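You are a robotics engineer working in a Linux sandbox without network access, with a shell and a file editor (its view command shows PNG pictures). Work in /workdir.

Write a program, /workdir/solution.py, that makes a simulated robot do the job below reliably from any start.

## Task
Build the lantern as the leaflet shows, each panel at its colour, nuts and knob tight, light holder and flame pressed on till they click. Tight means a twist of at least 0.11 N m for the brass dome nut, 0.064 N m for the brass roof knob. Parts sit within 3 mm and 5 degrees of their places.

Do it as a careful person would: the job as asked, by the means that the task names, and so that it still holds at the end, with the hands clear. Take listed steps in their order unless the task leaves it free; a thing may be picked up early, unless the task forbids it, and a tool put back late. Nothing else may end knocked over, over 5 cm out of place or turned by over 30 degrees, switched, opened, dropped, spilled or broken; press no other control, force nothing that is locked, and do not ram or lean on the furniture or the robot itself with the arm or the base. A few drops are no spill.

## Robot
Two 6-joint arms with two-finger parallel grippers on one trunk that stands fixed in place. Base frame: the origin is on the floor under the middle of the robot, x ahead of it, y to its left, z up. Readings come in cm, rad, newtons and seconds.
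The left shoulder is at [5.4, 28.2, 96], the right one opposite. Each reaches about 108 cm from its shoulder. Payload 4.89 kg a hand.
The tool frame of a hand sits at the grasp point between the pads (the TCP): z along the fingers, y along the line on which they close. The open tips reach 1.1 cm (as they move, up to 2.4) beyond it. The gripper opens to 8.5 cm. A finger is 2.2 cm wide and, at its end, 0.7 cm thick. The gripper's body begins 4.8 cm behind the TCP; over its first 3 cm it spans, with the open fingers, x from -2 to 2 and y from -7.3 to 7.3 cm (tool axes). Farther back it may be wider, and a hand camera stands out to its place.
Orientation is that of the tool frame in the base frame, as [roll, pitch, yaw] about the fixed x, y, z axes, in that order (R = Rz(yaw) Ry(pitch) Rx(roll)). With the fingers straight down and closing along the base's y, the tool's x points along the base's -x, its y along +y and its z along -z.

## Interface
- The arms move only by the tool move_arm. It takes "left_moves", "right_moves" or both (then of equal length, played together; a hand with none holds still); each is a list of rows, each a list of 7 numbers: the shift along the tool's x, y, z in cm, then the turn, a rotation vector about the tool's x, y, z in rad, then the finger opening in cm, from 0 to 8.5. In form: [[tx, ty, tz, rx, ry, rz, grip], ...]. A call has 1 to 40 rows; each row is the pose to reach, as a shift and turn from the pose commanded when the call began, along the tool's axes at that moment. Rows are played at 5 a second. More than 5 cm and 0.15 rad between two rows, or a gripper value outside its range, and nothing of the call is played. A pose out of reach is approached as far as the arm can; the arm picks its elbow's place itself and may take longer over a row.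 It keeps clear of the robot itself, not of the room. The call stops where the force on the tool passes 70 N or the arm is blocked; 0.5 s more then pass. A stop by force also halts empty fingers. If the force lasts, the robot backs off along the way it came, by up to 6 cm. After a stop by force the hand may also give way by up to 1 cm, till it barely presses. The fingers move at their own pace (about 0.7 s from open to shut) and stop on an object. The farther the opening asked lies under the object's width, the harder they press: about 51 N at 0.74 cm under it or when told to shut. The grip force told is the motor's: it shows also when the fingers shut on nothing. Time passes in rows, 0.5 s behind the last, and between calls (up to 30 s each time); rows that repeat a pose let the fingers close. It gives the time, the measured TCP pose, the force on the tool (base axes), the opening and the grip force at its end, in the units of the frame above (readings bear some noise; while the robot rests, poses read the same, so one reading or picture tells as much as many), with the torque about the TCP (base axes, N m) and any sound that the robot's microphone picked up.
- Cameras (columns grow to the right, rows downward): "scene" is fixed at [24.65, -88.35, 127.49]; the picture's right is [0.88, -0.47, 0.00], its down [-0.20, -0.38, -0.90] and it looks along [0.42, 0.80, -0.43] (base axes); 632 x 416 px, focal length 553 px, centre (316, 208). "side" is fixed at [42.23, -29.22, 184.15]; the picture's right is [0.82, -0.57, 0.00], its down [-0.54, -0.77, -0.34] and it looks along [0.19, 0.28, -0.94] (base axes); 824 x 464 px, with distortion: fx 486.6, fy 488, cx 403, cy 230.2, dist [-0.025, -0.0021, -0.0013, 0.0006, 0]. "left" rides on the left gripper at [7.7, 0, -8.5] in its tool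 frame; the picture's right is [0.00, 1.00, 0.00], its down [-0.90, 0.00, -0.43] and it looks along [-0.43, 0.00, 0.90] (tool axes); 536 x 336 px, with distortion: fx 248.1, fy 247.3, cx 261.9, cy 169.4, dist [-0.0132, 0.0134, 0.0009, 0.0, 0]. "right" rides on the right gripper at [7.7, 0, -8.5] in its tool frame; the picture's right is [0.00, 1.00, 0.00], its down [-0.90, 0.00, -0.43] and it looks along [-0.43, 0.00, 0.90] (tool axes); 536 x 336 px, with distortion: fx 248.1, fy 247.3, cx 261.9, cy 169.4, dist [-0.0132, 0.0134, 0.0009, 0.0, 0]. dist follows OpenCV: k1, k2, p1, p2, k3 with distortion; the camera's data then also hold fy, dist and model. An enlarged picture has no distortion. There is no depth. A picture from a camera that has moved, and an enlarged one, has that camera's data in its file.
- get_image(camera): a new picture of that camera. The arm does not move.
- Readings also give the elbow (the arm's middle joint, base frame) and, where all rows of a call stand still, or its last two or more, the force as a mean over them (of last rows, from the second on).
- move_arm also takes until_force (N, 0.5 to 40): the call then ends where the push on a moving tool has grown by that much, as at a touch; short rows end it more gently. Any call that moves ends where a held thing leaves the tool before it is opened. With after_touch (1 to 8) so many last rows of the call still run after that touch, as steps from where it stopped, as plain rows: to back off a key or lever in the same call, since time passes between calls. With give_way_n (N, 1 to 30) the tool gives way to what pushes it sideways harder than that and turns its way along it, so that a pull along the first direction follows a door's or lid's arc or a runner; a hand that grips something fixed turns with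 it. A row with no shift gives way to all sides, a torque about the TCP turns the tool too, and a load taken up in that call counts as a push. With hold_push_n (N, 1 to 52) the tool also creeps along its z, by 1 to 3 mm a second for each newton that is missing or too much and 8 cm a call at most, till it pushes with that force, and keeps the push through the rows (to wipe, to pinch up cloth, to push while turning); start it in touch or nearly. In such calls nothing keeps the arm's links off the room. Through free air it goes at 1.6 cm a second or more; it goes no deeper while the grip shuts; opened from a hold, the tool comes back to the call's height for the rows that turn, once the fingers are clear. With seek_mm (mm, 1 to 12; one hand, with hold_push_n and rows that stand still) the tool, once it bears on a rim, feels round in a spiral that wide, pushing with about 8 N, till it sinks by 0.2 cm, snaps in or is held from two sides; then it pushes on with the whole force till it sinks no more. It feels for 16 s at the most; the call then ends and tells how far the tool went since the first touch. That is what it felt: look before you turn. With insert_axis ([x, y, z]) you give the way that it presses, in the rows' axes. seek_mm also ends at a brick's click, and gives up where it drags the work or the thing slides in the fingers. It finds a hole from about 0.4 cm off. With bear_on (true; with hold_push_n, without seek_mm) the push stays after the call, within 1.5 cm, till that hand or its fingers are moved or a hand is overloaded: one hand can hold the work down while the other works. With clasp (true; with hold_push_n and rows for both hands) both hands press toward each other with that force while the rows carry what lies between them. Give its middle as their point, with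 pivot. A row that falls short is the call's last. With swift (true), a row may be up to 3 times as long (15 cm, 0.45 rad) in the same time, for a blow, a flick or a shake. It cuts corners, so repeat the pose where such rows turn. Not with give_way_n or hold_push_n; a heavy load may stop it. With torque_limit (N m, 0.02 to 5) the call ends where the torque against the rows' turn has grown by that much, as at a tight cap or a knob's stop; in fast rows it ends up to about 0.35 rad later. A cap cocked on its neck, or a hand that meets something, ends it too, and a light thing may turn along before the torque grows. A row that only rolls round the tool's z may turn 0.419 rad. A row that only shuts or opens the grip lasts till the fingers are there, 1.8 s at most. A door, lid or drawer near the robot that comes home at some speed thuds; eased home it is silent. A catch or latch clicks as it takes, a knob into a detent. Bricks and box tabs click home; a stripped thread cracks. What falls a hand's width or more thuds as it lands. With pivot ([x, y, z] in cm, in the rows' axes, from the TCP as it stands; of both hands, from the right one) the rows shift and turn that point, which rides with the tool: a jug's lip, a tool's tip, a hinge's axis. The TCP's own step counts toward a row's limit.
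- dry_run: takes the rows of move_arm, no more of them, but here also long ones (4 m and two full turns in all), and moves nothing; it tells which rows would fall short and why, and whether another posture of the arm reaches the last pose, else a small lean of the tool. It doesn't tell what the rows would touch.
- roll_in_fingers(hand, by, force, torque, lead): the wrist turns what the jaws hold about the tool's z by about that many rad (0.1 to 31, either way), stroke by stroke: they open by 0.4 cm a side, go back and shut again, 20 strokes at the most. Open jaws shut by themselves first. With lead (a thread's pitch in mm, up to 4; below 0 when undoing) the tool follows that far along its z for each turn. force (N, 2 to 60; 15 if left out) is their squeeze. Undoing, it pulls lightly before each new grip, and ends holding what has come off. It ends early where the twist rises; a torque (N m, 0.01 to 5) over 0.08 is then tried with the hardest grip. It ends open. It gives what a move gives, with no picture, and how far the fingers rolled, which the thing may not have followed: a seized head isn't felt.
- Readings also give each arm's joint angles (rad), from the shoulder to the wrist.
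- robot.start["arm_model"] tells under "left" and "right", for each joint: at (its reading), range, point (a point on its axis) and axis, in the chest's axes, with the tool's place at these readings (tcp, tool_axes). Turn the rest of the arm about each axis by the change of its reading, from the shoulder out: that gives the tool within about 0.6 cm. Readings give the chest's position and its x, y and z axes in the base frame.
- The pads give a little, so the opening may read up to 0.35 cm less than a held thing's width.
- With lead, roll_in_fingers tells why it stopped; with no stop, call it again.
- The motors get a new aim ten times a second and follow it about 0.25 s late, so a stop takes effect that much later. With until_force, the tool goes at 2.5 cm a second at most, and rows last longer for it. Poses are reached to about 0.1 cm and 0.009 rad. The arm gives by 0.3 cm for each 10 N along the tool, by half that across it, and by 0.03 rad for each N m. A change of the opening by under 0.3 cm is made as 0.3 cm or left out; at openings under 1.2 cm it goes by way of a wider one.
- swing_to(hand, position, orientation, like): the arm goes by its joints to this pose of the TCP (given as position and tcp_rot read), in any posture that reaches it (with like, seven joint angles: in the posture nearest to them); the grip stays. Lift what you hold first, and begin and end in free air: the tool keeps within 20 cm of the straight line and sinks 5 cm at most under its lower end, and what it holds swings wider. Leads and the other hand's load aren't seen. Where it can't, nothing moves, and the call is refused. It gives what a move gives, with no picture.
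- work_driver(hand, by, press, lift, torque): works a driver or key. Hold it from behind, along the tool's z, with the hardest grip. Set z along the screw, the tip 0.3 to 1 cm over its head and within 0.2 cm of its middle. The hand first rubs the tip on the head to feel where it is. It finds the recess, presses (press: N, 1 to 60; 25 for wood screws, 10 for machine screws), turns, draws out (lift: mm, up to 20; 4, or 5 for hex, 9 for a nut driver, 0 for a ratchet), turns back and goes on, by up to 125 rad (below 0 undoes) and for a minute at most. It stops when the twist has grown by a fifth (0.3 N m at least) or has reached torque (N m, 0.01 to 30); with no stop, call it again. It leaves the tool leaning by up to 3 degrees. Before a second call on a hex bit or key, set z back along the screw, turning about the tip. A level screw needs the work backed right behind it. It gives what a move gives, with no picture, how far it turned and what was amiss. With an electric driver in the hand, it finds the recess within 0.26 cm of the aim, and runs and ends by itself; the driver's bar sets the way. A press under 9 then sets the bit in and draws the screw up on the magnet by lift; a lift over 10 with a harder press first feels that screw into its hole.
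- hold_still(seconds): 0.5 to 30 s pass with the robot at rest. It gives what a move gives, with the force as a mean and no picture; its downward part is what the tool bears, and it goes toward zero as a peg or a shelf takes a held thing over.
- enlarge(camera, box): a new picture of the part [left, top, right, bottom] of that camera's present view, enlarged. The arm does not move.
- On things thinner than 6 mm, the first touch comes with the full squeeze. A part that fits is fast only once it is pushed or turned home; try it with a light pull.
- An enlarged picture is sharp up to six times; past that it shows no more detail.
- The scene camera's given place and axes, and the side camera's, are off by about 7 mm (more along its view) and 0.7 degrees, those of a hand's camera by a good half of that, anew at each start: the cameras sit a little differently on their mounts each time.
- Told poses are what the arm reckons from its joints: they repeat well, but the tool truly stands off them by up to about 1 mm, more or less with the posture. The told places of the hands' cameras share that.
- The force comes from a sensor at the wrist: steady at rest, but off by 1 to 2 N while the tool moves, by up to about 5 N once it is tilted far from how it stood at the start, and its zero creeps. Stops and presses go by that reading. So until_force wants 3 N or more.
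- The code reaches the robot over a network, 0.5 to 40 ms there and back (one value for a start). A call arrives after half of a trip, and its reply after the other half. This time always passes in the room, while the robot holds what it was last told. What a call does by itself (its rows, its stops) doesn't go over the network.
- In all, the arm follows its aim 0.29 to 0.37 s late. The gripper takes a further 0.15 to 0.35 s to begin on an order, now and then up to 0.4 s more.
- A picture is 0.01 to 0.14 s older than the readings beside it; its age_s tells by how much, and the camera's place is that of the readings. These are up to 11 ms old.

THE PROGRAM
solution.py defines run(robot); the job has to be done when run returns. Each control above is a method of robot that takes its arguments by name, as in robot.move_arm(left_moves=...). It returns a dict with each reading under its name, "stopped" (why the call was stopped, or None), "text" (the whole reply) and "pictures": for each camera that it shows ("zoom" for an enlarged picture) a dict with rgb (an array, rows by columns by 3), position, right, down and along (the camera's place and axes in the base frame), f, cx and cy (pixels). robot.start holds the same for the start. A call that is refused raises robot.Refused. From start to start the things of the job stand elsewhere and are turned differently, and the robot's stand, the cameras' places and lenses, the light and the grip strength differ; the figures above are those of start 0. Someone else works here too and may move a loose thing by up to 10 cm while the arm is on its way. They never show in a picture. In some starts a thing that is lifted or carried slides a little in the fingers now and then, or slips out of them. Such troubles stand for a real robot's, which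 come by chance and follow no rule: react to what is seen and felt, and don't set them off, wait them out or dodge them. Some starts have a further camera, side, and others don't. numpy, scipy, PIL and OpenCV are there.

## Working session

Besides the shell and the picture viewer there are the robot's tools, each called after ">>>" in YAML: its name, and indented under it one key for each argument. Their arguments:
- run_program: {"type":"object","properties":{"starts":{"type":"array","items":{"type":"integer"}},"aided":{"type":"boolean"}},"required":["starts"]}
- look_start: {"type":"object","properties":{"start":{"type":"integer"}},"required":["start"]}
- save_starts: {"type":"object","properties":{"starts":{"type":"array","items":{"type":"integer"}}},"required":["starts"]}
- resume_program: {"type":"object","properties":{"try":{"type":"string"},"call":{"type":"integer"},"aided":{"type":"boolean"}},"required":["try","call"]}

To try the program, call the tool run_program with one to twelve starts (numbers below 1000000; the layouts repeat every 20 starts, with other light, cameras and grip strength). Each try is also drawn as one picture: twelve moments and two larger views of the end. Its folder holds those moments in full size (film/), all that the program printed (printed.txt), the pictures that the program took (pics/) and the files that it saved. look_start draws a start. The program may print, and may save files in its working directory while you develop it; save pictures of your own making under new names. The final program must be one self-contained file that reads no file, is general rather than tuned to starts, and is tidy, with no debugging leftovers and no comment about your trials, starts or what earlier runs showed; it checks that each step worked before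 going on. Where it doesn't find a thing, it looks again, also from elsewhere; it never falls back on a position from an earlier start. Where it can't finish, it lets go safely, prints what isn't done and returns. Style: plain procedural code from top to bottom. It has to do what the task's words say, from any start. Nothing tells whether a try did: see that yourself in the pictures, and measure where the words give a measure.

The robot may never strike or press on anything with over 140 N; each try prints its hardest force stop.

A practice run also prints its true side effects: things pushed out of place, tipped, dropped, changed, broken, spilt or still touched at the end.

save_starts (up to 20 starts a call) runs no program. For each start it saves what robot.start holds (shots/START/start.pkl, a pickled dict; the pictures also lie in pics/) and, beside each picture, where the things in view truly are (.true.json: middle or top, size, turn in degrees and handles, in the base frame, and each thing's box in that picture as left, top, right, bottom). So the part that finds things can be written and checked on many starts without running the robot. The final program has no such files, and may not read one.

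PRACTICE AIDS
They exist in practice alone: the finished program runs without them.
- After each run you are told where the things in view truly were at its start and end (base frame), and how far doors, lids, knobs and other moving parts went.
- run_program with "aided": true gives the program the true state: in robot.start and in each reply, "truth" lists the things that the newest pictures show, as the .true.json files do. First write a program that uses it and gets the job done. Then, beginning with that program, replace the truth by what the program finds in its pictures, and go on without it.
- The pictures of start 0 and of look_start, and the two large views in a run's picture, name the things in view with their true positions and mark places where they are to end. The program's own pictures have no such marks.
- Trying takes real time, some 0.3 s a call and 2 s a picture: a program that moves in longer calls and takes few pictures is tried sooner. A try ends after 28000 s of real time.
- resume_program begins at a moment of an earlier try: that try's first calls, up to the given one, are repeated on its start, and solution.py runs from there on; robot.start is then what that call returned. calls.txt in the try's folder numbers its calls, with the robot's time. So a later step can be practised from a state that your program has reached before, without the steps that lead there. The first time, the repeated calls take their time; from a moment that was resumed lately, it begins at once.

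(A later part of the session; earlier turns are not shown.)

>>> run_program:
  starts: [60,61,62,63,64,65,66,67,68,69,70,71]

```text
start 60: the program ran to its end; ended at 2715 s after 1201 calls; force stops 0; side effects: none; picture: runs/025_start60/film.png
truly, at the start (base frame, cm): lantern base middle [74.2, -12.2, 81.9], turned -93.0 degrees; grooved corner post middle [64.6, 19.3, 80.6], turned -84.0 degrees; yellow sun panel middle [75.8, 30.4, 80.5], turned -84.0 degrees; grooved corner post middle [65.2, 12.3, 80.6], turned 6.0 degrees; green leaf panel middle [62.2, 29.1, 80.5], turned -84.0 degrees; grooved corner post middle [73.5, 20.1, 80.6], turned 96.0 degrees; blue wave panel middle [82.5, 31.1, 80.5], turned -84.0 degrees; grooved corner post middle [74.2, 13.2, 80.6], turned -84.0 degrees; pink heart panel middle [69.0, 29.7, 80.5], turned -84.0 degrees; battery tea light middle [69.5, -37.5, 76.1], turned -92.0 degrees; lantern top frame middle [81.4, -33.8, 76.1], turned -92.0 degrees; lantern roof middle [81.0, -48.3, 77.0], turned -92.0 degrees; brass dome nut middle [61.2, -21.6, 74.9], turned -169.0 degrees; brass dome nut middle [62.9, -33.3, 75.5], turned -92.0 degrees; brass dome nut middle [62.7, -38.3, 75.5], turned -92.0 degrees; brass dome nut middle [67.7, -43.1, 75.5], turned -150.0 degrees
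truly, at the end (base frame, cm): lantern base middle [74.2, -12.1, 81.9], turned -92.0 degrees; grooved corner post middle [69.0, -16.9, 81.8], turned -2.0 degrees; yellow sun panel middle [69.2, -12.0, 81.7], turned -93.0 degrees; grooved corner post middle [79.0, -17.3, 81.8], turned 88.0 degrees; green leaf panel middle [73.9, -17.0, 81.7], turned 178.0 degrees; grooved corner post middle [79.4, -7.4, 81.8], turned 178.0 degrees; blue wave panel middle [79.2, -12.3, 81.7], turned -92.0 degrees; grooved corner post middle [69.4, -7.0, 81.8], turned -91.0 degrees; pink heart panel middle [74.5, -7.1, 81.7], turned -3.0 degrees; battery tea light middle [74.2, -12.1, 77.9], turned -92.0 degrees; lantern top frame middle [74.2, -12.1, 88.3], turned -2.0 degrees; lantern roof middle [74.2, -12.1, 90.5], turned -91.0 degrees; brass dome nut middle [69.4, -6.9, 89.7], turned 85.0 degrees; brass dome nut middle [69.0, -16.9, 89.7], turned -66.0 degrees; brass dome nut middle [79.4, -7.3, 89.7], turned -67.0 degrees; brass dome nut middle [79.0, -17.3, 89.7], turned -132.0 degrees
calls 1201 cpu 94 real 4695

start 61: the program ran to its end; ended at 3264 s after 1377 calls; force stops 0; side effects: none; picture: runs/025_start61/film.png
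truly, at the start (base frame, cm): lantern base middle [86.2, -17.1, 81.9], turned -100.0 degrees; grooved corner post middle [75.6, 11.5, 80.6], turned -90.0 degrees; yellow sun panel middle [87.8, 21.5, 80.5], turned -90.0 degrees; grooved corner post middle [75.6, 4.5, 80.6], turned 0.0 degrees; green leaf panel middle [74.2, 21.5, 80.5], turned -90.0 degrees; grooved corner post middle [84.6, 11.5, 80.6], turned 90.0 degrees; blue wave panel middle [94.6, 21.5, 80.5], turned -90.0 degrees; grooved corner post middle [84.6, 4.5, 80.6], turned -90.0 degrees; pink heart panel middle [81.0, 21.5, 80.5], turned -90.0 degrees; battery tea light middle [77.6, -42.8, 76.1], turned -37.0 degrees; lantern top frame middle [91.2, -37.6, 76.1], turned -95.0 degrees; lantern roof middle [90.0, -52.1, 77.0], turned -95.0 degrees; brass dome nut middle [73.2, -31.1, 75.5], turned -95.0 degrees; brass dome nut middle [72.8, -36.1, 75.5], turned -95.0 degrees; brass dome nut middle [70.7, -42.1, 75.5], turned 9.0 degrees; brass dome nut middle [72.0, -46.1, 75.5], turned -95.0 degrees
truly, at the end (base frame, cm): lantern base middle [80.6, -17.0, 81.9], turned -100.0 degrees; grooved corner post middle [84.6, -22.7, 81.8], turned 80.0 degrees; yellow sun panel middle [75.6, -16.3, 81.7], turned -99.0 degrees; grooved corner post middle [76.5, -11.2, 81.8], turned -100.0 degrees; green leaf panel middle [79.7, -21.9, 81.7], turned 171.0 degrees; grooved corner post middle [74.8, -21.1, 81.8], turned -11.0 degrees; blue wave panel middle [85.5, -17.8, 81.7], turned -100.0 degrees; grooved corner post middle [86.4, -12.9, 81.8], turned 170.0 degrees; pink heart panel middle [81.4, -12.1, 81.7], turned -10.0 degrees; battery tea light middle [80.5, -17.0, 77.9], turned -74.0 degrees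; lantern top frame middle [80.6, -16.9, 88.3], turned -10.0 degrees; lantern roof middle [80.6, -16.9, 90.5], turned -98.0 degrees; brass dome nut middle [76.5, -11.2, 89.7], turned -72.0 degrees; brass dome nut middle [74.8, -21.1, 89.7], turned -111.0 degrees; brass dome nut middle [84.6, -22.8, 89.7], turned -7.0 degrees; brass dome nut middle [86.3, -12.9, 89.7], turned 138.0 degrees
calls 1377 cpu 173 real 5422

start 62: the program ran to its end; ended at 2886 s after 1291 calls; force stops 0; side effects: none; picture: runs/025_start62/film.png
truly, at the start (base frame, cm): lantern base middle [76.2, -16.1, 81.9], turned -88.0 degrees; grooved corner post middle [64.5, 15.2, 80.6], turned -96.0 degrees; yellow sun panel middle [77.6, 23.9, 80.5], turned -96.0 degrees; grooved corner post middle [63.8, 8.2, 80.6], turned -6.0 degrees; green leaf panel middle [64.1, 25.2, 80.5], turned -96.0 degrees; grooved corner post middle [73.4, 14.3, 80.6], turned 84.0 degrees; blue wave panel middle [84.4, 23.2, 80.5], turned -96.0 degrees; grooved corner post middle [72.8, 7.3, 80.6], turned -96.0 degrees; pink heart panel middle [70.9, 24.6, 80.5], turned -96.0 degrees; battery tea light middle [69.2, -41.2, 76.1], turned -86.0 degrees; lantern top frame middle [80.6, -36.3, 76.1], turned -86.0 degrees; lantern roof middle [84.1, -50.9, 77.0], turned -111.0 degrees; brass dome nut middle [61.8, -32.7, 75.5], turned -86.0 degrees; brass dome nut middle [59.8, -39.4, 75.5], turned 94.0 degrees; brass dome nut middle [64.3, -40.9, 75.5], turned -114.0 degrees; brass dome nut middle [67.5, -45.9, 75.5], turned 99.0 degrees
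truly, at the end (base frame, cm): lantern base middle [76.3, -15.9, 81.9], turned -87.0 degrees; grooved corner post middle [81.6, -20.6, 81.8], turned 93.0 degrees; yellow sun panel middle [71.3, -16.3, 81.7], turned -87.0 degrees; grooved corner post middle [71.6, -21.2, 81.8], turned 4.0 degrees; green leaf panel middle [76.6, -20.9, 81.7], turned -177.0 degrees; grooved corner post middle [81.0, -10.6, 81.8], turned -177.0 degrees; blue wave panel middle [81.3, -15.7, 81.7], turned -86.0 degrees; grooved corner post middle [71.0, -11.2, 81.8], turned -85.0 degrees; pink heart panel middle [76.0, -10.9, 81.7], turned -176.0 degrees; battery tea light middle [76.3, -16.0, 77.9], turned -101.0 degrees; lantern top frame middle [76.2, -16.0, 88.3], turned 93.0 degrees; lantern roof middle [76.2, -16.0, 90.5], turned -86.0 degrees; brass dome nut middle [81.5, -20.6, 89.7], turned -97.0 degrees; brass dome nut middle [71.6, -21.2, 89.7], turned -81.0 degrees; brass dome nut middle [81.0, -10.7, 89.7], turned -88.0 degrees; brass dome nut middle [71.0, -11.2, 89.7], turned 122.0 degrees
calls 1291 cpu 91 real 4963

start 63: the program ran to its end; ended at 2612 s after 1117 calls; force stops 0; side effects: none; picture: runs/025_start63/film.png
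truly, at the start (base frame, cm): lantern base middle [70.8, -22.2, 81.9], turned -75.0 degrees; grooved corner post middle [60.7, 8.6, 80.6], turned -94.0 degrees; yellow sun panel middle [73.7, 17.6, 80.5], turned -94.0 degrees; grooved corner post middle [60.2, 1.6, 80.6], turned -4.0 degrees; green leaf panel middle [60.1, 18.7, 80.5], turned -94.0 degrees; grooved corner post middle [69.7, 7.9, 80.6], turned 86.0 degrees; blue wave panel middle [80.5, 17.1, 80.5], turned -94.0 degrees; grooved corner post middle [69.2, 0.9, 80.6], turned -94.0 degrees; pink heart panel middle [66.9, 18.2, 80.5], turned -94.0 degrees; battery tea light middle [64.6, -47.0, 76.1], turned -88.0 degrees; lantern top frame middle [76.3, -42.5, 76.1], turned -88.0 degrees; lantern roof middle [76.8, -57.0, 77.0], turned -88.0 degrees; brass dome nut middle [58.9, -39.2, 75.5], turned 133.0 degrees; brass dome nut middle [57.8, -43.2, 75.5], turned -88.0 degrees; brass dome nut middle [58.0, -48.2, 75.5], turned -88.0 degrees; brass dome nut middle [58.2, -53.2, 75.5], turned -88.0 degrees
truly, at the end (base frame, cm): lantern base middle [70.6, -22.0, 81.9], turned -76.0 degrees; grooved corner post middle [76.7, -25.6, 81.8], turned 104.0 degrees; yellow sun panel middle [65.8, -23.2, 81.7], turned 104.0 degrees; grooved corner post middle [67.0, -28.0, 81.8], turned 16.0 degrees; green leaf panel middle [71.9, -26.8, 81.7], turned -166.0 degrees; grooved corner post middle [74.3, -16.0, 81.8], turned -164.0 degrees; blue wave panel middle [75.5, -20.8, 81.7], turned 104.0 degrees; grooved corner post middle [64.5, -18.4, 81.8], turned -75.0 degrees; pink heart panel middle [69.5, -17.2, 81.7], turned -167.0 degrees; battery tea light middle [70.6, -22.0, 77.9], turned -60.0 degrees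; lantern top frame middle [70.5, -22.0, 88.3], turned -76.0 degrees; lantern roof middle [70.5, -22.0, 90.5], turned -75.0 degrees; brass dome nut middle [76.6, -25.7, 89.7], turned 123.0 degrees; brass dome nut middle [74.2, -16.0, 89.7], turned -70.0 degrees; brass dome nut middle [66.9, -28.1, 89.7], turned -68.0 degrees; brass dome nut middle [64.5, -18.4, 89.7], turned -73.0 degrees
calls 1117 cpu 92 real 4642

start 64: the program ran to its end; ended at 2513 s after 1052 calls; force stops 0; side effects: none; picture: runs/025_start64/film.png
truly, at the start (base frame, cm): lantern base middle [71.9, -16.5, 81.9], turned -93.0 degrees; grooved corner post middle [61.5, 13.6, 80.6], turned -89.0 degrees; yellow sun panel middle [73.5, 23.8, 80.5], turned -89.0 degrees; grooved corner post middle [61.6, 6.6, 80.6], turned 1.0 degrees; green leaf panel middle [59.9, 23.5, 80.5], turned -89.0 degrees; grooved corner post middle [70.5, 13.8, 80.6], turned 91.0 degrees; blue wave panel middle [80.3, 24.0, 80.5], turned -89.0 degrees; grooved corner post middle [70.6, 6.8, 80.6], turned -89.0 degrees; pink heart panel middle [66.7, 23.7, 80.5], turned -89.0 degrees; battery tea light middle [64.8, -40.8, 76.1], turned -86.0 degrees; lantern top frame middle [76.3, -35.9, 76.1], turned -86.0 degrees; lantern roof middle [77.3, -50.4, 77.0], turned -86.0 degrees; brass dome nut middle [59.0, -30.0, 75.5], turned 20.0 degrees; brass dome nut middle [58.2, -39.8, 75.5], turned 27.0 degrees; brass dome nut middle [57.9, -44.4, 75.5], turned -173.0 degrees; brass dome nut middle [61.4, -49.4, 75.5], turned -40.0 degrees
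truly, at the end (base frame, cm): lantern base middle [71.9, -16.5, 81.9], turned -94.0 degrees; grooved corner post middle [67.3, -11.2, 81.8], turned -93.0 degrees; yellow sun panel middle [67.0, -16.2, 81.7], turned -94.0 degrees; grooved corner post middle [66.6, -21.1, 81.8], turned -5.0 degrees; green leaf panel middle [71.6, -21.5, 81.7], turned 176.0 degrees; grooved corner post middle [77.2, -11.9, 81.8], turned 175.0 degrees; blue wave panel middle [76.9, -16.9, 81.7], turned -93.0 degrees; grooved corner post middle [76.6, -21.8, 81.8], turned 86.0 degrees; pink heart panel middle [72.3, -11.6, 81.7], turned 176.0 degrees; battery tea light middle [71.9, -16.5, 77.9], turned -78.0 degrees; lantern top frame middle [71.8, -16.5, 88.3], turned -4.0 degrees; lantern roof middle [71.8, -16.5, 90.5], turned -93.0 degrees; brass dome nut middle [76.5, -21.9, 89.7], turned -26.0 degrees; brass dome nut middle [77.2, -11.9, 89.7], turned 49.0 degrees; brass dome nut middle [66.5, -21.2, 89.7], turned -150.0 degrees; brass dome nut middle [67.2, -11.2, 89.7], turned -21.0 degrees
calls 1052 cpu 84 real 4315

start 65: the program ran to its end; ended at 3975 s after 1785 calls; force stops 0; side effects: ln panel leaf is still touched; picture: runs/025_start65/film.png
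truly, at the start (base frame, cm): lantern base middle [75.3, -20.9, 81.9], turned -86.0 degrees; grooved corner post middle [63.4, 7.5, 80.6], turned -89.0 degrees; yellow sun panel middle [75.4, 17.8, 80.5], turned -89.0 degrees; grooved corner post middle [63.5, 0.5, 80.6], turned 1.0 degrees; green leaf panel middle [61.8, 17.5, 80.5], turned -89.0 degrees; grooved corner post middle [72.4, 7.7, 80.6], turned 91.0 degrees; blue wave panel middle [82.2, 17.9, 80.5], turned -89.0 degrees; grooved corner post middle [72.5, 0.7, 80.6], turned -89.0 degrees; pink heart panel middle [68.6, 17.6, 80.5], turned -89.0 degrees; battery tea light middle [71.3, -44.9, 76.1], turned -91.0 degrees; lantern top frame middle [83.1, -41.1, 76.1], turned -91.0 degrees; lantern roof middle [87.5, -53.8, 77.0], turned 87.0 degrees; brass dome nut middle [63.6, -37.0, 75.5], turned -173.0 degrees; brass dome nut middle [64.6, -40.8, 75.5], turned -91.0 degrees; brass dome nut middle [66.5, -49.9, 75.5], turned 58.0 degrees; brass dome nut middle [61.8, -52.0, 75.5], turned 13.0 degrees
truly, at the end (base frame, cm): lantern base middle [75.1, -21.5, 81.9], turned -92.0 degrees; grooved corner post middle [70.2, -16.4, 81.8], turned -92.0 degrees; yellow sun panel middle [70.1, -21.3, 81.7], turned -92.0 degrees; grooved corner post middle [69.9, -26.3, 81.8], turned 1.0 degrees; green leaf panel middle [50.2, 49.0, 107.0], turned -85.0 degrees; grooved corner post middle [80.2, -16.7, 81.8], turned 178.0 degrees; blue wave panel middle [80.0, -21.7, 81.7], turned -92.0 degrees; grooved corner post middle [79.9, -26.7, 81.8], turned 88.0 degrees; pink heart panel middle [75.3, -16.6, 81.7], turned 178.0 degrees; battery tea light middle [75.1, -21.5, 77.9], turned -78.0 degrees; lantern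 top frame middle [75.0, -21.5, 88.3], turned -2.0 degrees; lantern roof middle [75.0, -21.5, 90.5], turned 89.0 degrees; brass dome nut middle [69.9, -26.3, 89.7], turned 175.0 degrees; brass dome nut middle [80.2, -16.7, 89.7], turned -44.0 degrees; brass dome nut middle [70.3, -16.3, 89.7], turned 76.0 degrees; brass dome nut middle [79.9, -26.7, 89.7], turned 94.0 degrees
GAVE UP green step time
calls 1785 cpu 316 real 7273

start 66: the program ran to its end; ended at 4972 s after 2618 calls; force stops 0; side effects: ln knob on the floor; picture: runs/025_start66/film.png
truly, at the start (base frame, cm): lantern base middle [81.0, -12.6, 81.9], turned -90.0 degrees; grooved corner post middle [68.8, 18.6, 80.6], turned -90.0 degrees; yellow sun panel middle [81.1, 28.6, 80.5], turned -90.0 degrees; grooved corner post middle [68.8, 11.6, 80.6], turned 0.0 degrees; green leaf panel middle [67.5, 28.6, 80.5], turned -90.0 degrees; grooved corner post middle [77.8, 18.6, 80.6], turned 90.0 degrees; blue wave panel middle [87.9, 28.5, 80.5], turned -90.0 degrees; grooved corner post middle [77.8, 11.6, 80.6], turned -90.0 degrees; pink heart panel middle [74.3, 28.6, 80.5], turned -90.0 degrees; battery tea light middle [74.8, -37.5, 76.1], turned -90.0 degrees; lantern top frame middle [89.5, -30.2, 76.0], turned 86.0 degrees; lantern roof middle [88.8, -45.1, 77.0], turned -13.0 degrees; brass dome nut middle [68.1, -28.5, 75.5], turned -90.0 degrees; brass dome nut middle [65.9, -32.8, 75.5], turned -134.0 degrees; brass dome nut middle [68.1, -38.5, 75.5], turned -90.0 degrees; brass dome nut middle [68.1, -43.5, 75.5], turned -90.0 degrees
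truly, at the end (base frame, cm): lantern base middle [79.0, -12.8, 81.9], turned -91.0 degrees; grooved corner post middle [83.8, -17.8, 81.8], turned 87.0 degrees; yellow sun panel middle [73.9, -12.7, 81.7], turned -91.0 degrees; grooved corner post middle [73.8, -17.7, 81.8], turned -1.0 degrees; green leaf panel middle [78.8, -17.7, 81.7], turned 179.0 degrees; grooved corner post middle [84.1, -7.9, 81.8], turned 177.0 degrees; blue wave panel middle [83.9, -12.8, 81.7], turned -91.0 degrees; grooved corner post middle [74.1, -7.6, 81.8], turned -91.0 degrees; pink heart panel middle [79.1, -7.7, 81.7], turned -1.0 degrees; battery tea light middle [79.0, -12.7, 77.9], turned -47.0 degrees; lantern top frame middle [79.0, -12.8, 88.3], turned 179.0 degrees; lantern roof middle [79.0, -12.8, 90.5], turned -1.0 degrees; brass dome nut middle [83.9, -17.9, 89.7], turned -111.0 degrees; brass dome nut middle [73.9, -17.6, 89.7], turned -143.0 degrees; brass dome nut middle [84.1, -7.9, 89.7], turned -133.0 degrees; brass dome nut middle [74.1, -7.6, 89.7], turned -71.0 degrees
GAVE UP flame the flame is not to be found
GAVE UP knob step time
calls 2618 cpu 274 real 7071

start 67: the program ran to its end; ended at 2605 s after 1110 calls; force stops 0; side effects: none; picture: runs/025_start67/film.png
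truly, at the start (base frame, cm): lantern base middle [79.8, -15.6, 81.9], turned -86.0 degrees; grooved corner post middle [71.4, 14.8, 80.6], turned -92.0 degrees; yellow sun panel middle [83.9, 24.5, 80.5], turned -92.0 degrees; grooved corner post middle [71.2, 7.8, 80.6], turned -2.0 degrees; green leaf panel middle [70.3, 24.8, 80.5], turned -92.0 degrees; grooved corner post middle [80.4, 14.5, 80.6], turned 88.0 degrees; blue wave panel middle [90.7, 24.3, 80.5], turned -92.0 degrees; grooved corner post middle [80.2, 7.5, 80.6], turned -92.0 degrees; pink heart panel middle [77.1, 24.6, 80.5], turned -92.0 degrees; battery tea light middle [74.0, -44.1, 76.1], turned 117.0 degrees; lantern top frame middle [87.2, -36.8, 76.1], turned -96.0 degrees; lantern roof middle [85.7, -51.2, 77.0], turned -96.0 degrees; brass dome nut middle [71.1, -30.0, 75.5], turned -149.0 degrees; brass dome nut middle [68.8, -34.9, 75.5], turned -96.0 degrees; brass dome nut middle [68.3, -39.8, 75.5], turned -96.0 degrees; brass dome nut middle [65.9, -46.1, 75.5], turned 141.0 degrees
truly, at the end (base frame, cm): lantern base middle [79.9, -15.3, 81.9], turned -87.0 degrees; grooved corner post middle [85.1, -20.0, 81.8], turned 93.0 degrees; yellow sun panel middle [74.8, -15.6, 81.7], turned -87.0 degrees; grooved corner post middle [75.1, -20.6, 81.8], turned 5.0 degrees; green leaf panel middle [80.2, -20.3, 81.7], turned -178.0 degrees; grooved corner post middle [84.6, -10.1, 81.8], turned -177.0 degrees; blue wave panel middle [84.8, -15.1, 81.7], turned 93.0 degrees; grooved corner post middle [74.6, -10.6, 81.8], turned -87.0 degrees; pink heart panel middle [79.7, -10.3, 81.7], turned 3.0 degrees; battery tea light middle [79.9, -15.4, 77.9], turned 130.0 degrees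; lantern top frame middle [79.9, -15.3, 88.3], turned 3.0 degrees; lantern roof middle [79.8, -15.3, 90.5], turned -86.0 degrees; brass dome nut middle [74.6, -10.6, 89.7], turned 170.0 degrees; brass dome nut middle [85.1, -20.1, 89.7], turned -110.0 degrees; brass dome nut middle [84.6, -10.1, 89.7], turned -65.0 degrees; brass dome nut middle [75.1, -20.6, 89.7], turned -47.0 degrees
calls 1110 cpu 88 real 4658

start 68: the program ran to its end; ended at 3513 s after 1628 calls; force stops 0; side effects: ln flame on the floor; picture: runs/025_start68/film.png
truly, at the start (base frame, cm): lantern base middle [82.6, -5.0, 81.9], turned -90.0 degrees; grooved corner post middle [67.8, 25.2, 80.6], turned -90.0 degrees; yellow sun panel middle [80.1, 35.1, 80.5], turned -90.0 degrees; grooved corner post middle [67.8, 18.2, 80.6], turned 0.0 degrees; green leaf panel middle [66.5, 35.2, 80.5], turned -90.0 degrees; grooved corner post middle [76.8, 25.1, 80.6], turned 90.0 degrees; blue wave panel middle [86.9, 35.1, 80.5], turned -90.0 degrees; grooved corner post middle [76.8, 18.1, 80.6], turned -90.0 degrees; pink heart panel middle [73.3, 35.2, 80.5], turned -90.0 degrees; battery tea light middle [75.6, -29.2, 76.1], turned -3.0 degrees; lantern top frame middle [86.5, -27.3, 76.1], turned -95.0 degrees; lantern roof middle [85.2, -41.8, 77.0], turned -95.0 degrees; brass dome nut middle [67.7, -18.7, 75.5], turned 70.0 degrees; brass dome nut middle [67.0, -25.7, 75.5], turned 26.0 degrees; brass dome nut middle [69.5, -29.9, 75.5], turned -142.0 degrees; brass dome nut middle [68.4, -37.8, 75.5], turned -160.0 degrees
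truly, at the end (base frame, cm): lantern base middle [75.9, -5.0, 81.9], turned -93.0 degrees; grooved corner post middle [80.6, -10.3, 81.8], turned 87.0 degrees; yellow sun panel middle [71.0, -4.9, 81.7], turned 87.0 degrees; grooved corner post middle [70.6, -9.8, 81.8], turned -4.0 degrees; green leaf panel middle [75.7, -10.1, 81.7], turned 177.0 degrees; grooved corner post middle [81.2, -0.4, 81.8], turned 177.0 degrees; blue wave panel middle [81.0, -5.3, 81.7], turned -93.0 degrees; grooved corner post middle [71.2, 0.3, 81.8], turned -92.0 degrees; pink heart panel middle [76.3, 0.0, 81.7], turned 176.0 degrees; battery tea light middle [75.9, -5.0, 77.9], turned -5.0 degrees; lantern top frame middle [75.9, -5.1, 88.3], turned -3.0 degrees; lantern roof middle [75.9, -5.1, 90.5], turned -92.0 degrees; brass dome nut middle [70.6, -9.7, 89.7], turned 45.0 degrees; brass dome nut middle [81.2, -0.3, 89.7], turned 83.0 degrees; brass dome nut middle [71.2, 0.2, 89.7], turned -142.0 degrees; brass light holder middle [75.9, -5.0, 76.5], turned -143.0 degrees
GAVE UP flame the flame is not to be found
calls 1628 cpu 162 real 5730

start 69: the program ran to its end; ended at 2890 s after 1355 calls; force stops 0; side effects: none; picture: runs/025_start69/film.png
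truly, at the start (base frame, cm): lantern base middle [75.9, -3.2, 81.9], turned -79.0 degrees; grooved corner post middle [66.7, 27.6, 80.6], turned -89.0 degrees; yellow sun panel middle [78.7, 37.8, 80.5], turned -89.0 degrees; grooved corner post middle [66.8, 20.6, 80.6], turned 1.0 degrees; green leaf panel middle [65.1, 37.6, 80.5], turned -89.0 degrees; grooved corner post middle [75.7, 27.8, 80.6], turned 91.0 degrees; blue wave panel middle [85.5, 38.0, 80.5], turned -89.0 degrees; grooved corner post middle [75.8, 20.8, 80.6], turned -89.0 degrees; pink heart panel middle [71.9, 37.7, 80.5], turned -89.0 degrees; battery tea light middle [67.9, -26.0, 76.1], turned -37.0 degrees; lantern top frame middle [81.6, -23.5, 76.1], turned -90.0 degrees; lantern roof middle [79.3, -36.7, 77.0], turned -93.0 degrees; brass dome nut middle [63.1, -18.5, 75.5], turned -90.0 degrees; brass dome nut middle [63.1, -23.5, 75.5], turned -90.0 degrees; brass dome nut middle [63.1, -28.5, 75.5], turned -90.0 degrees; brass dome nut middle [60.6, -33.2, 75.5], turned -111.0 degrees
truly, at the end (base frame, cm): lantern base middle [75.1, -3.2, 81.9], turned -78.0 degrees; grooved corner post middle [81.1, -7.0, 81.8], turned 102.0 degrees; yellow sun panel middle [70.2, -4.3, 81.7], turned 102.0 degrees; grooved corner post middle [71.3, -9.1, 81.8], turned 14.0 degrees; green leaf panel middle [76.2, -8.0, 81.7], turned -168.0 degrees; grooved corner post middle [79.0, 2.7, 81.8], turned -166.0 degrees; blue wave panel middle [80.1, -2.2, 81.7], turned 102.0 degrees; grooved corner post middle [69.2, 0.6, 81.8], turned -77.0 degrees; pink heart panel middle [74.2, 1.7, 81.7], turned -169.0 degrees; battery tea light middle [75.1, -3.2, 77.9], turned -22.0 degrees; lantern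 top frame middle [75.1, -3.2, 88.3], turned 12.0 degrees; lantern roof middle [75.1, -3.2, 90.5], turned -76.0 degrees; brass dome nut middle [81.1, -7.0, 89.7], turned -50.0 degrees; brass dome nut middle [69.2, 0.6, 89.7], turned 43.0 degrees; brass dome nut middle [71.3, -9.1, 89.7], turned -68.0 degrees; brass dome nut middle [79.0, 2.7, 89.7], turned -117.0 degrees
calls 1355 cpu 99 real 4973

start 70: the program ran to its end; ended at 2564 s after 1123 calls; force stops 0; side effects: none; picture: runs/025_start70/film.png
truly, at the start (base frame, cm): lantern base middle [69.9, -3.2, 81.9], turned -91.0 degrees; grooved corner post middle [60.5, 28.7, 80.6], turned -88.0 degrees; yellow sun panel middle [72.5, 39.0, 80.5], turned -88.0 degrees; grooved corner post middle [60.7, 21.7, 80.6], turned 2.0 degrees; green leaf panel middle [58.9, 38.6, 80.5], turned -88.0 degrees; grooved corner post middle [69.5, 28.9, 80.6], turned 92.0 degrees; blue wave panel middle [79.3, 39.2, 80.5], turned -88.0 degrees; grooved corner post middle [69.7, 21.9, 80.6], turned -88.0 degrees; pink heart panel middle [65.7, 38.8, 80.5], turned -88.0 degrees; battery tea light middle [62.8, -27.0, 76.1], turned -91.0 degrees; lantern top frame middle [76.2, -21.4, 76.1], turned 102.0 degrees; lantern roof middle [74.3, -37.7, 77.0], turned -91.0 degrees; brass dome nut middle [56.3, -17.8, 75.5], turned -91.0 degrees; brass dome nut middle [56.2, -22.8, 75.5], turned -91.0 degrees; brass dome nut middle [56.0, -27.8, 75.5], turned -91.0 degrees; brass dome nut middle [55.9, -32.8, 75.5], turned -91.0 degrees
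truly, at the end (base frame, cm): lantern base middle [69.7, -3.1, 81.9], turned -93.0 degrees; grooved corner post middle [74.4, -8.4, 81.8], turned 88.0 degrees; yellow sun panel middle [64.6, -2.9, 81.7], turned 87.0 degrees; grooved corner post middle [65.0, 2.1, 81.8], turned -96.0 degrees; green leaf panel middle [69.5, -8.2, 81.7], turned 177.0 degrees; grooved corner post middle [75.0, 1.6, 81.8], turned 177.0 degrees; blue wave panel middle [74.7, -3.4, 81.7], turned 87.0 degrees; grooved corner post middle [64.4, -7.9, 81.8], turned -3.0 degrees; pink heart panel middle [70.1, 1.8, 81.7], turned 178.0 degrees; battery tea light middle [69.7, -3.1, 77.9], turned -93.0 degrees; lantern top frame middle [69.7, -3.1, 88.3], turned 177.0 degrees; lantern roof middle [69.7, -3.1, 90.5], turned -92.0 degrees; brass dome nut middle [74.5, -8.4, 89.7], turned -106.0 degrees; brass dome nut middle [64.5, -7.9, 89.7], turned -99.0 degrees; brass dome nut middle [75.0, 1.6, 89.7], turned -74.0 degrees; brass dome nut middle [65.0, 2.1, 89.7], turned 122.0 degrees
calls 1123 cpu 93 real 4487

start 71: the program ran to its end; ended at 3271 s after 1649 calls; force stops 0; side effects: none; picture: runs/025_start71/film.png
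truly, at the start (base frame, cm): lantern base middle [72.0, -8.7, 81.9], turned -89.0 degrees; grooved corner post middle [58.9, 23.4, 80.6], turned -90.0 degrees; yellow sun panel middle [71.1, 33.4, 80.5], turned -90.0 degrees; grooved corner post middle [58.9, 16.4, 80.6], turned 0.0 degrees; green leaf panel middle [57.5, 33.4, 80.5], turned -90.0 degrees; grooved corner post middle [67.9, 23.4, 80.6], turned 90.0 degrees; blue wave panel middle [77.9, 33.4, 80.5], turned -90.0 degrees; grooved corner post middle [67.9, 16.4, 80.6], turned -90.0 degrees; pink heart panel middle [64.3, 33.4, 80.5], turned -90.0 degrees; battery tea light middle [64.0, -30.8, 76.1], turned -91.0 degrees; lantern top frame middle [75.8, -26.9, 76.1], turned -91.0 degrees; lantern roof middle [74.7, -41.9, 77.0], turned -157.0 degrees; brass dome nut middle [58.6, -19.7, 75.5], turned 59.0 degrees; brass dome nut middle [57.3, -26.7, 75.5], turned -91.0 degrees; brass dome nut middle [57.3, -31.7, 75.5], turned -91.0 degrees; brass dome nut middle [57.2, -36.7, 75.5], turned -91.0 degrees
truly, at the end (base frame, cm): lantern base middle [72.0, -8.6, 81.9], turned -90.0 degrees; grooved corner post middle [77.0, -13.7, 81.8], turned 90.0 degrees; yellow sun panel middle [67.0, -8.7, 81.7], turned 89.0 degrees; grooved corner post middle [66.9, -13.6, 81.8], turned 0.0 degrees; green leaf panel middle [72.1, -13.7, 81.7], turned 180.0 degrees; grooved corner post middle [77.1, -3.7, 81.8], turned 180.0 degrees; blue wave panel middle [77.0, -8.7, 81.7], turned -90.0 degrees; grooved corner post middle [67.1, -3.6, 81.8], turned -89.0 degrees; pink heart panel middle [72.1, -3.7, 81.7], turned 179.0 degrees; battery tea light middle [72.0, -8.6, 77.9], turned -91.0 degrees; lantern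 top frame middle [72.1, -8.7, 88.3], turned -90.0 degrees; lantern roof middle [72.1, -8.7, 90.5], turned -179.0 degrees; brass dome nut middle [67.1, -3.6, 89.7], turned -16.0 degrees; brass dome nut middle [77.0, -13.7, 89.7], turned -101.0 degrees; brass dome nut middle [67.0, -13.6, 89.7], turned -64.0 degrees; brass dome nut middle [77.1, -3.7, 89.7], turned -61.0 degrees
calls 1649 cpu 95 real 5762
```

```bash
cd /workdir && python3 lg.py 025 | cut -c1-260 | head -80; wc -l src/*.py
```

```text
025_start60 last: 1200 2711.6 CHECKPOINT knob
      170 285.3 !! take the flame is no longer where it was seen
      918 1665.7 !! hover the nut slipped out of the fingers
025_start61 last: 1376 3260.8 CHECKPOINT knob
      49 99.9 !! take the holder is no longer where it was seen
      77 140.0 !! take something is in the way of the fingers at the holder
      337 578.4 !! hover the post slipped out of the fingers
      661 1209.9 !! hand_over the blue slipped out of the fingers
     1292 2965.2 !! set_down the knob slipped out of the fingers
025_start62 last: 1290 2882.7 CHECKPOINT knob
      715 1235.8 !! take the frame lies where no hand can take it
      745 1278.0 !! take the frame lies where no hand can take it
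      775 1321.1 !! take the frame lies where no hand can take it
      805 1363.5 !! take the frame lies where no hand can take it
      835 1405.7 !! take the frame lies where no hand can take it
      865 1448.6 !! take the frame lies where no hand can take it
025_start63 last: 1116 2608.3 CHECKPOINT knob
      186 312.0 !! take the flame is no longer where it was seen
025_start64 last: 1050 2509.1 CHECKPOINT knob
025_start65 last: 1784 3971.6 CHECKPOINT knob
      157 260.4 !! set_down the flame slipped out of the fingers
      311 525.9 !! hover the post slipped out of the fingers
      560 949.4 !! seat the blue does not go down to its place
      795 1387.0 !! hover the green slipped out of the fingers
      842 1485.6 !! take the fingers did not close on the green
      894 1583.0 !! take the fingers did not close on the green
      932 1655.9 !! take the green lies where no hand can take it
      971 1721.6 !! take the green is no longer where it was seen
     1022 1816.0 !! take the fingers did not close on the green
     1061 1889.8 !! take the green lies where no hand can take it
     1110 1977.1 !! take the green slipped out of the fingers
     1158 2067.9 !! take the green slipped out of the fingers
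     1196 2139.0 !! take the green lies where no hand can take it
     1260 2258.8 !! hand_over the green slipped out of the fingers
     1388 2627.5 GAVE UP green step time
025_start66 last: 2618 4971.5 CHECKPOINT knob
      159 275.5 !! take the flame is no longer where it was seen
      196 333.9 !! set_down the flame slipped out of the fingers
      390 674.0 !! locate the flame is not to be found
      599 1039.1 !! locate the flame is not to be found
      599 1039.1 GAVE UP flame the flame is not to be found
      651 1133.1 !! hover the post slipped out of the fingers
     1300 2748.9 !! screw_on the nut does not go tight
     1509 3216.5 !! enter the roof does not go in
     1637 3385.0 !! enter the roof does not go in
     1780 3572.2 !! enter the roof does not go in
     1868 3700.0 !! set_down the knob slipped out of the fingers
     1925 3796.6 !! hover the knob slipped out of the fingers
     1957 3848.8 !! set_down the knob slipped out of the fingers
     1988 3894.3 !! take something is in the way of the fingers at the knob
     2019 3953.5 !! take the fingers did not close on the knob
     2048 4017.2 !! take the fingers did not close on the knob
     2080 4078.7 !! take the knob lies where no hand can take it
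     2112 4129.1 !! take something is in the way of the fingers at the knob
     2139 4169.8 !! take something is in the way of the fingers at the knob
     2172 4223.1 !! set_down the knob slipped out of the fingers
     2481 4740.8 !! locate the knob is not to be found
     2617 4968.0 GAVE UP knob step time
025_start67 last: 1109 2602.0 CHECKPOINT knob
      873 1619.0 !! take the nut slipped out of the fingers
025_start68 last: 1627 3508.8 CHECKPOINT knob
      441 751.3 !! locate the flame is not to be found
      685 1162.1 !! locate the flame is not to be found
      685 1162.1 GAVE UP flame the flame is not to be found
     1508 3169.3 !! hover the roof slipped out of the fingers
025_start69 last: 1353 2885.3 CHECKPOINT knob
     1107 2058.9 !! take the nut slipped out of the fingers
     1179 2325.2 !! hover the nut slipped out of the fingers
025_start70 last: 1122 2560.7 CHECKPOINT knob
      139 229.5 !! take the flame is no longer where it was seen
025_start71 last: 1648 3267.6 CHECKPOINT knob
      160 258.3 !! take the fingers did not close on the flame
      189 303.4 !! take the fingers did not close on the flame
      932 1498.1 !! take the frame lies where no hand can take it
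      962 1542.3 !! take the frame lies where no hand can take it
      993 1585.9 !! take the frame lies where no hand can take it
     1023 1629.2 !! take the frame lies where no hand can take it
     1054 1673.3 !! take the frame lies where no hand can take it
     1083 1715.4 !! take the frame lies where no hand can take it
     1156 1821.0 !! hover the nut slipped out of the fingers
   98 src/core.py
  174 src/detect.py
  803 src/handle.py
  136 src/motion.py
  103 src/parts.py
  408 src/steps.py
  195 src/vision.py
 1917 total
```

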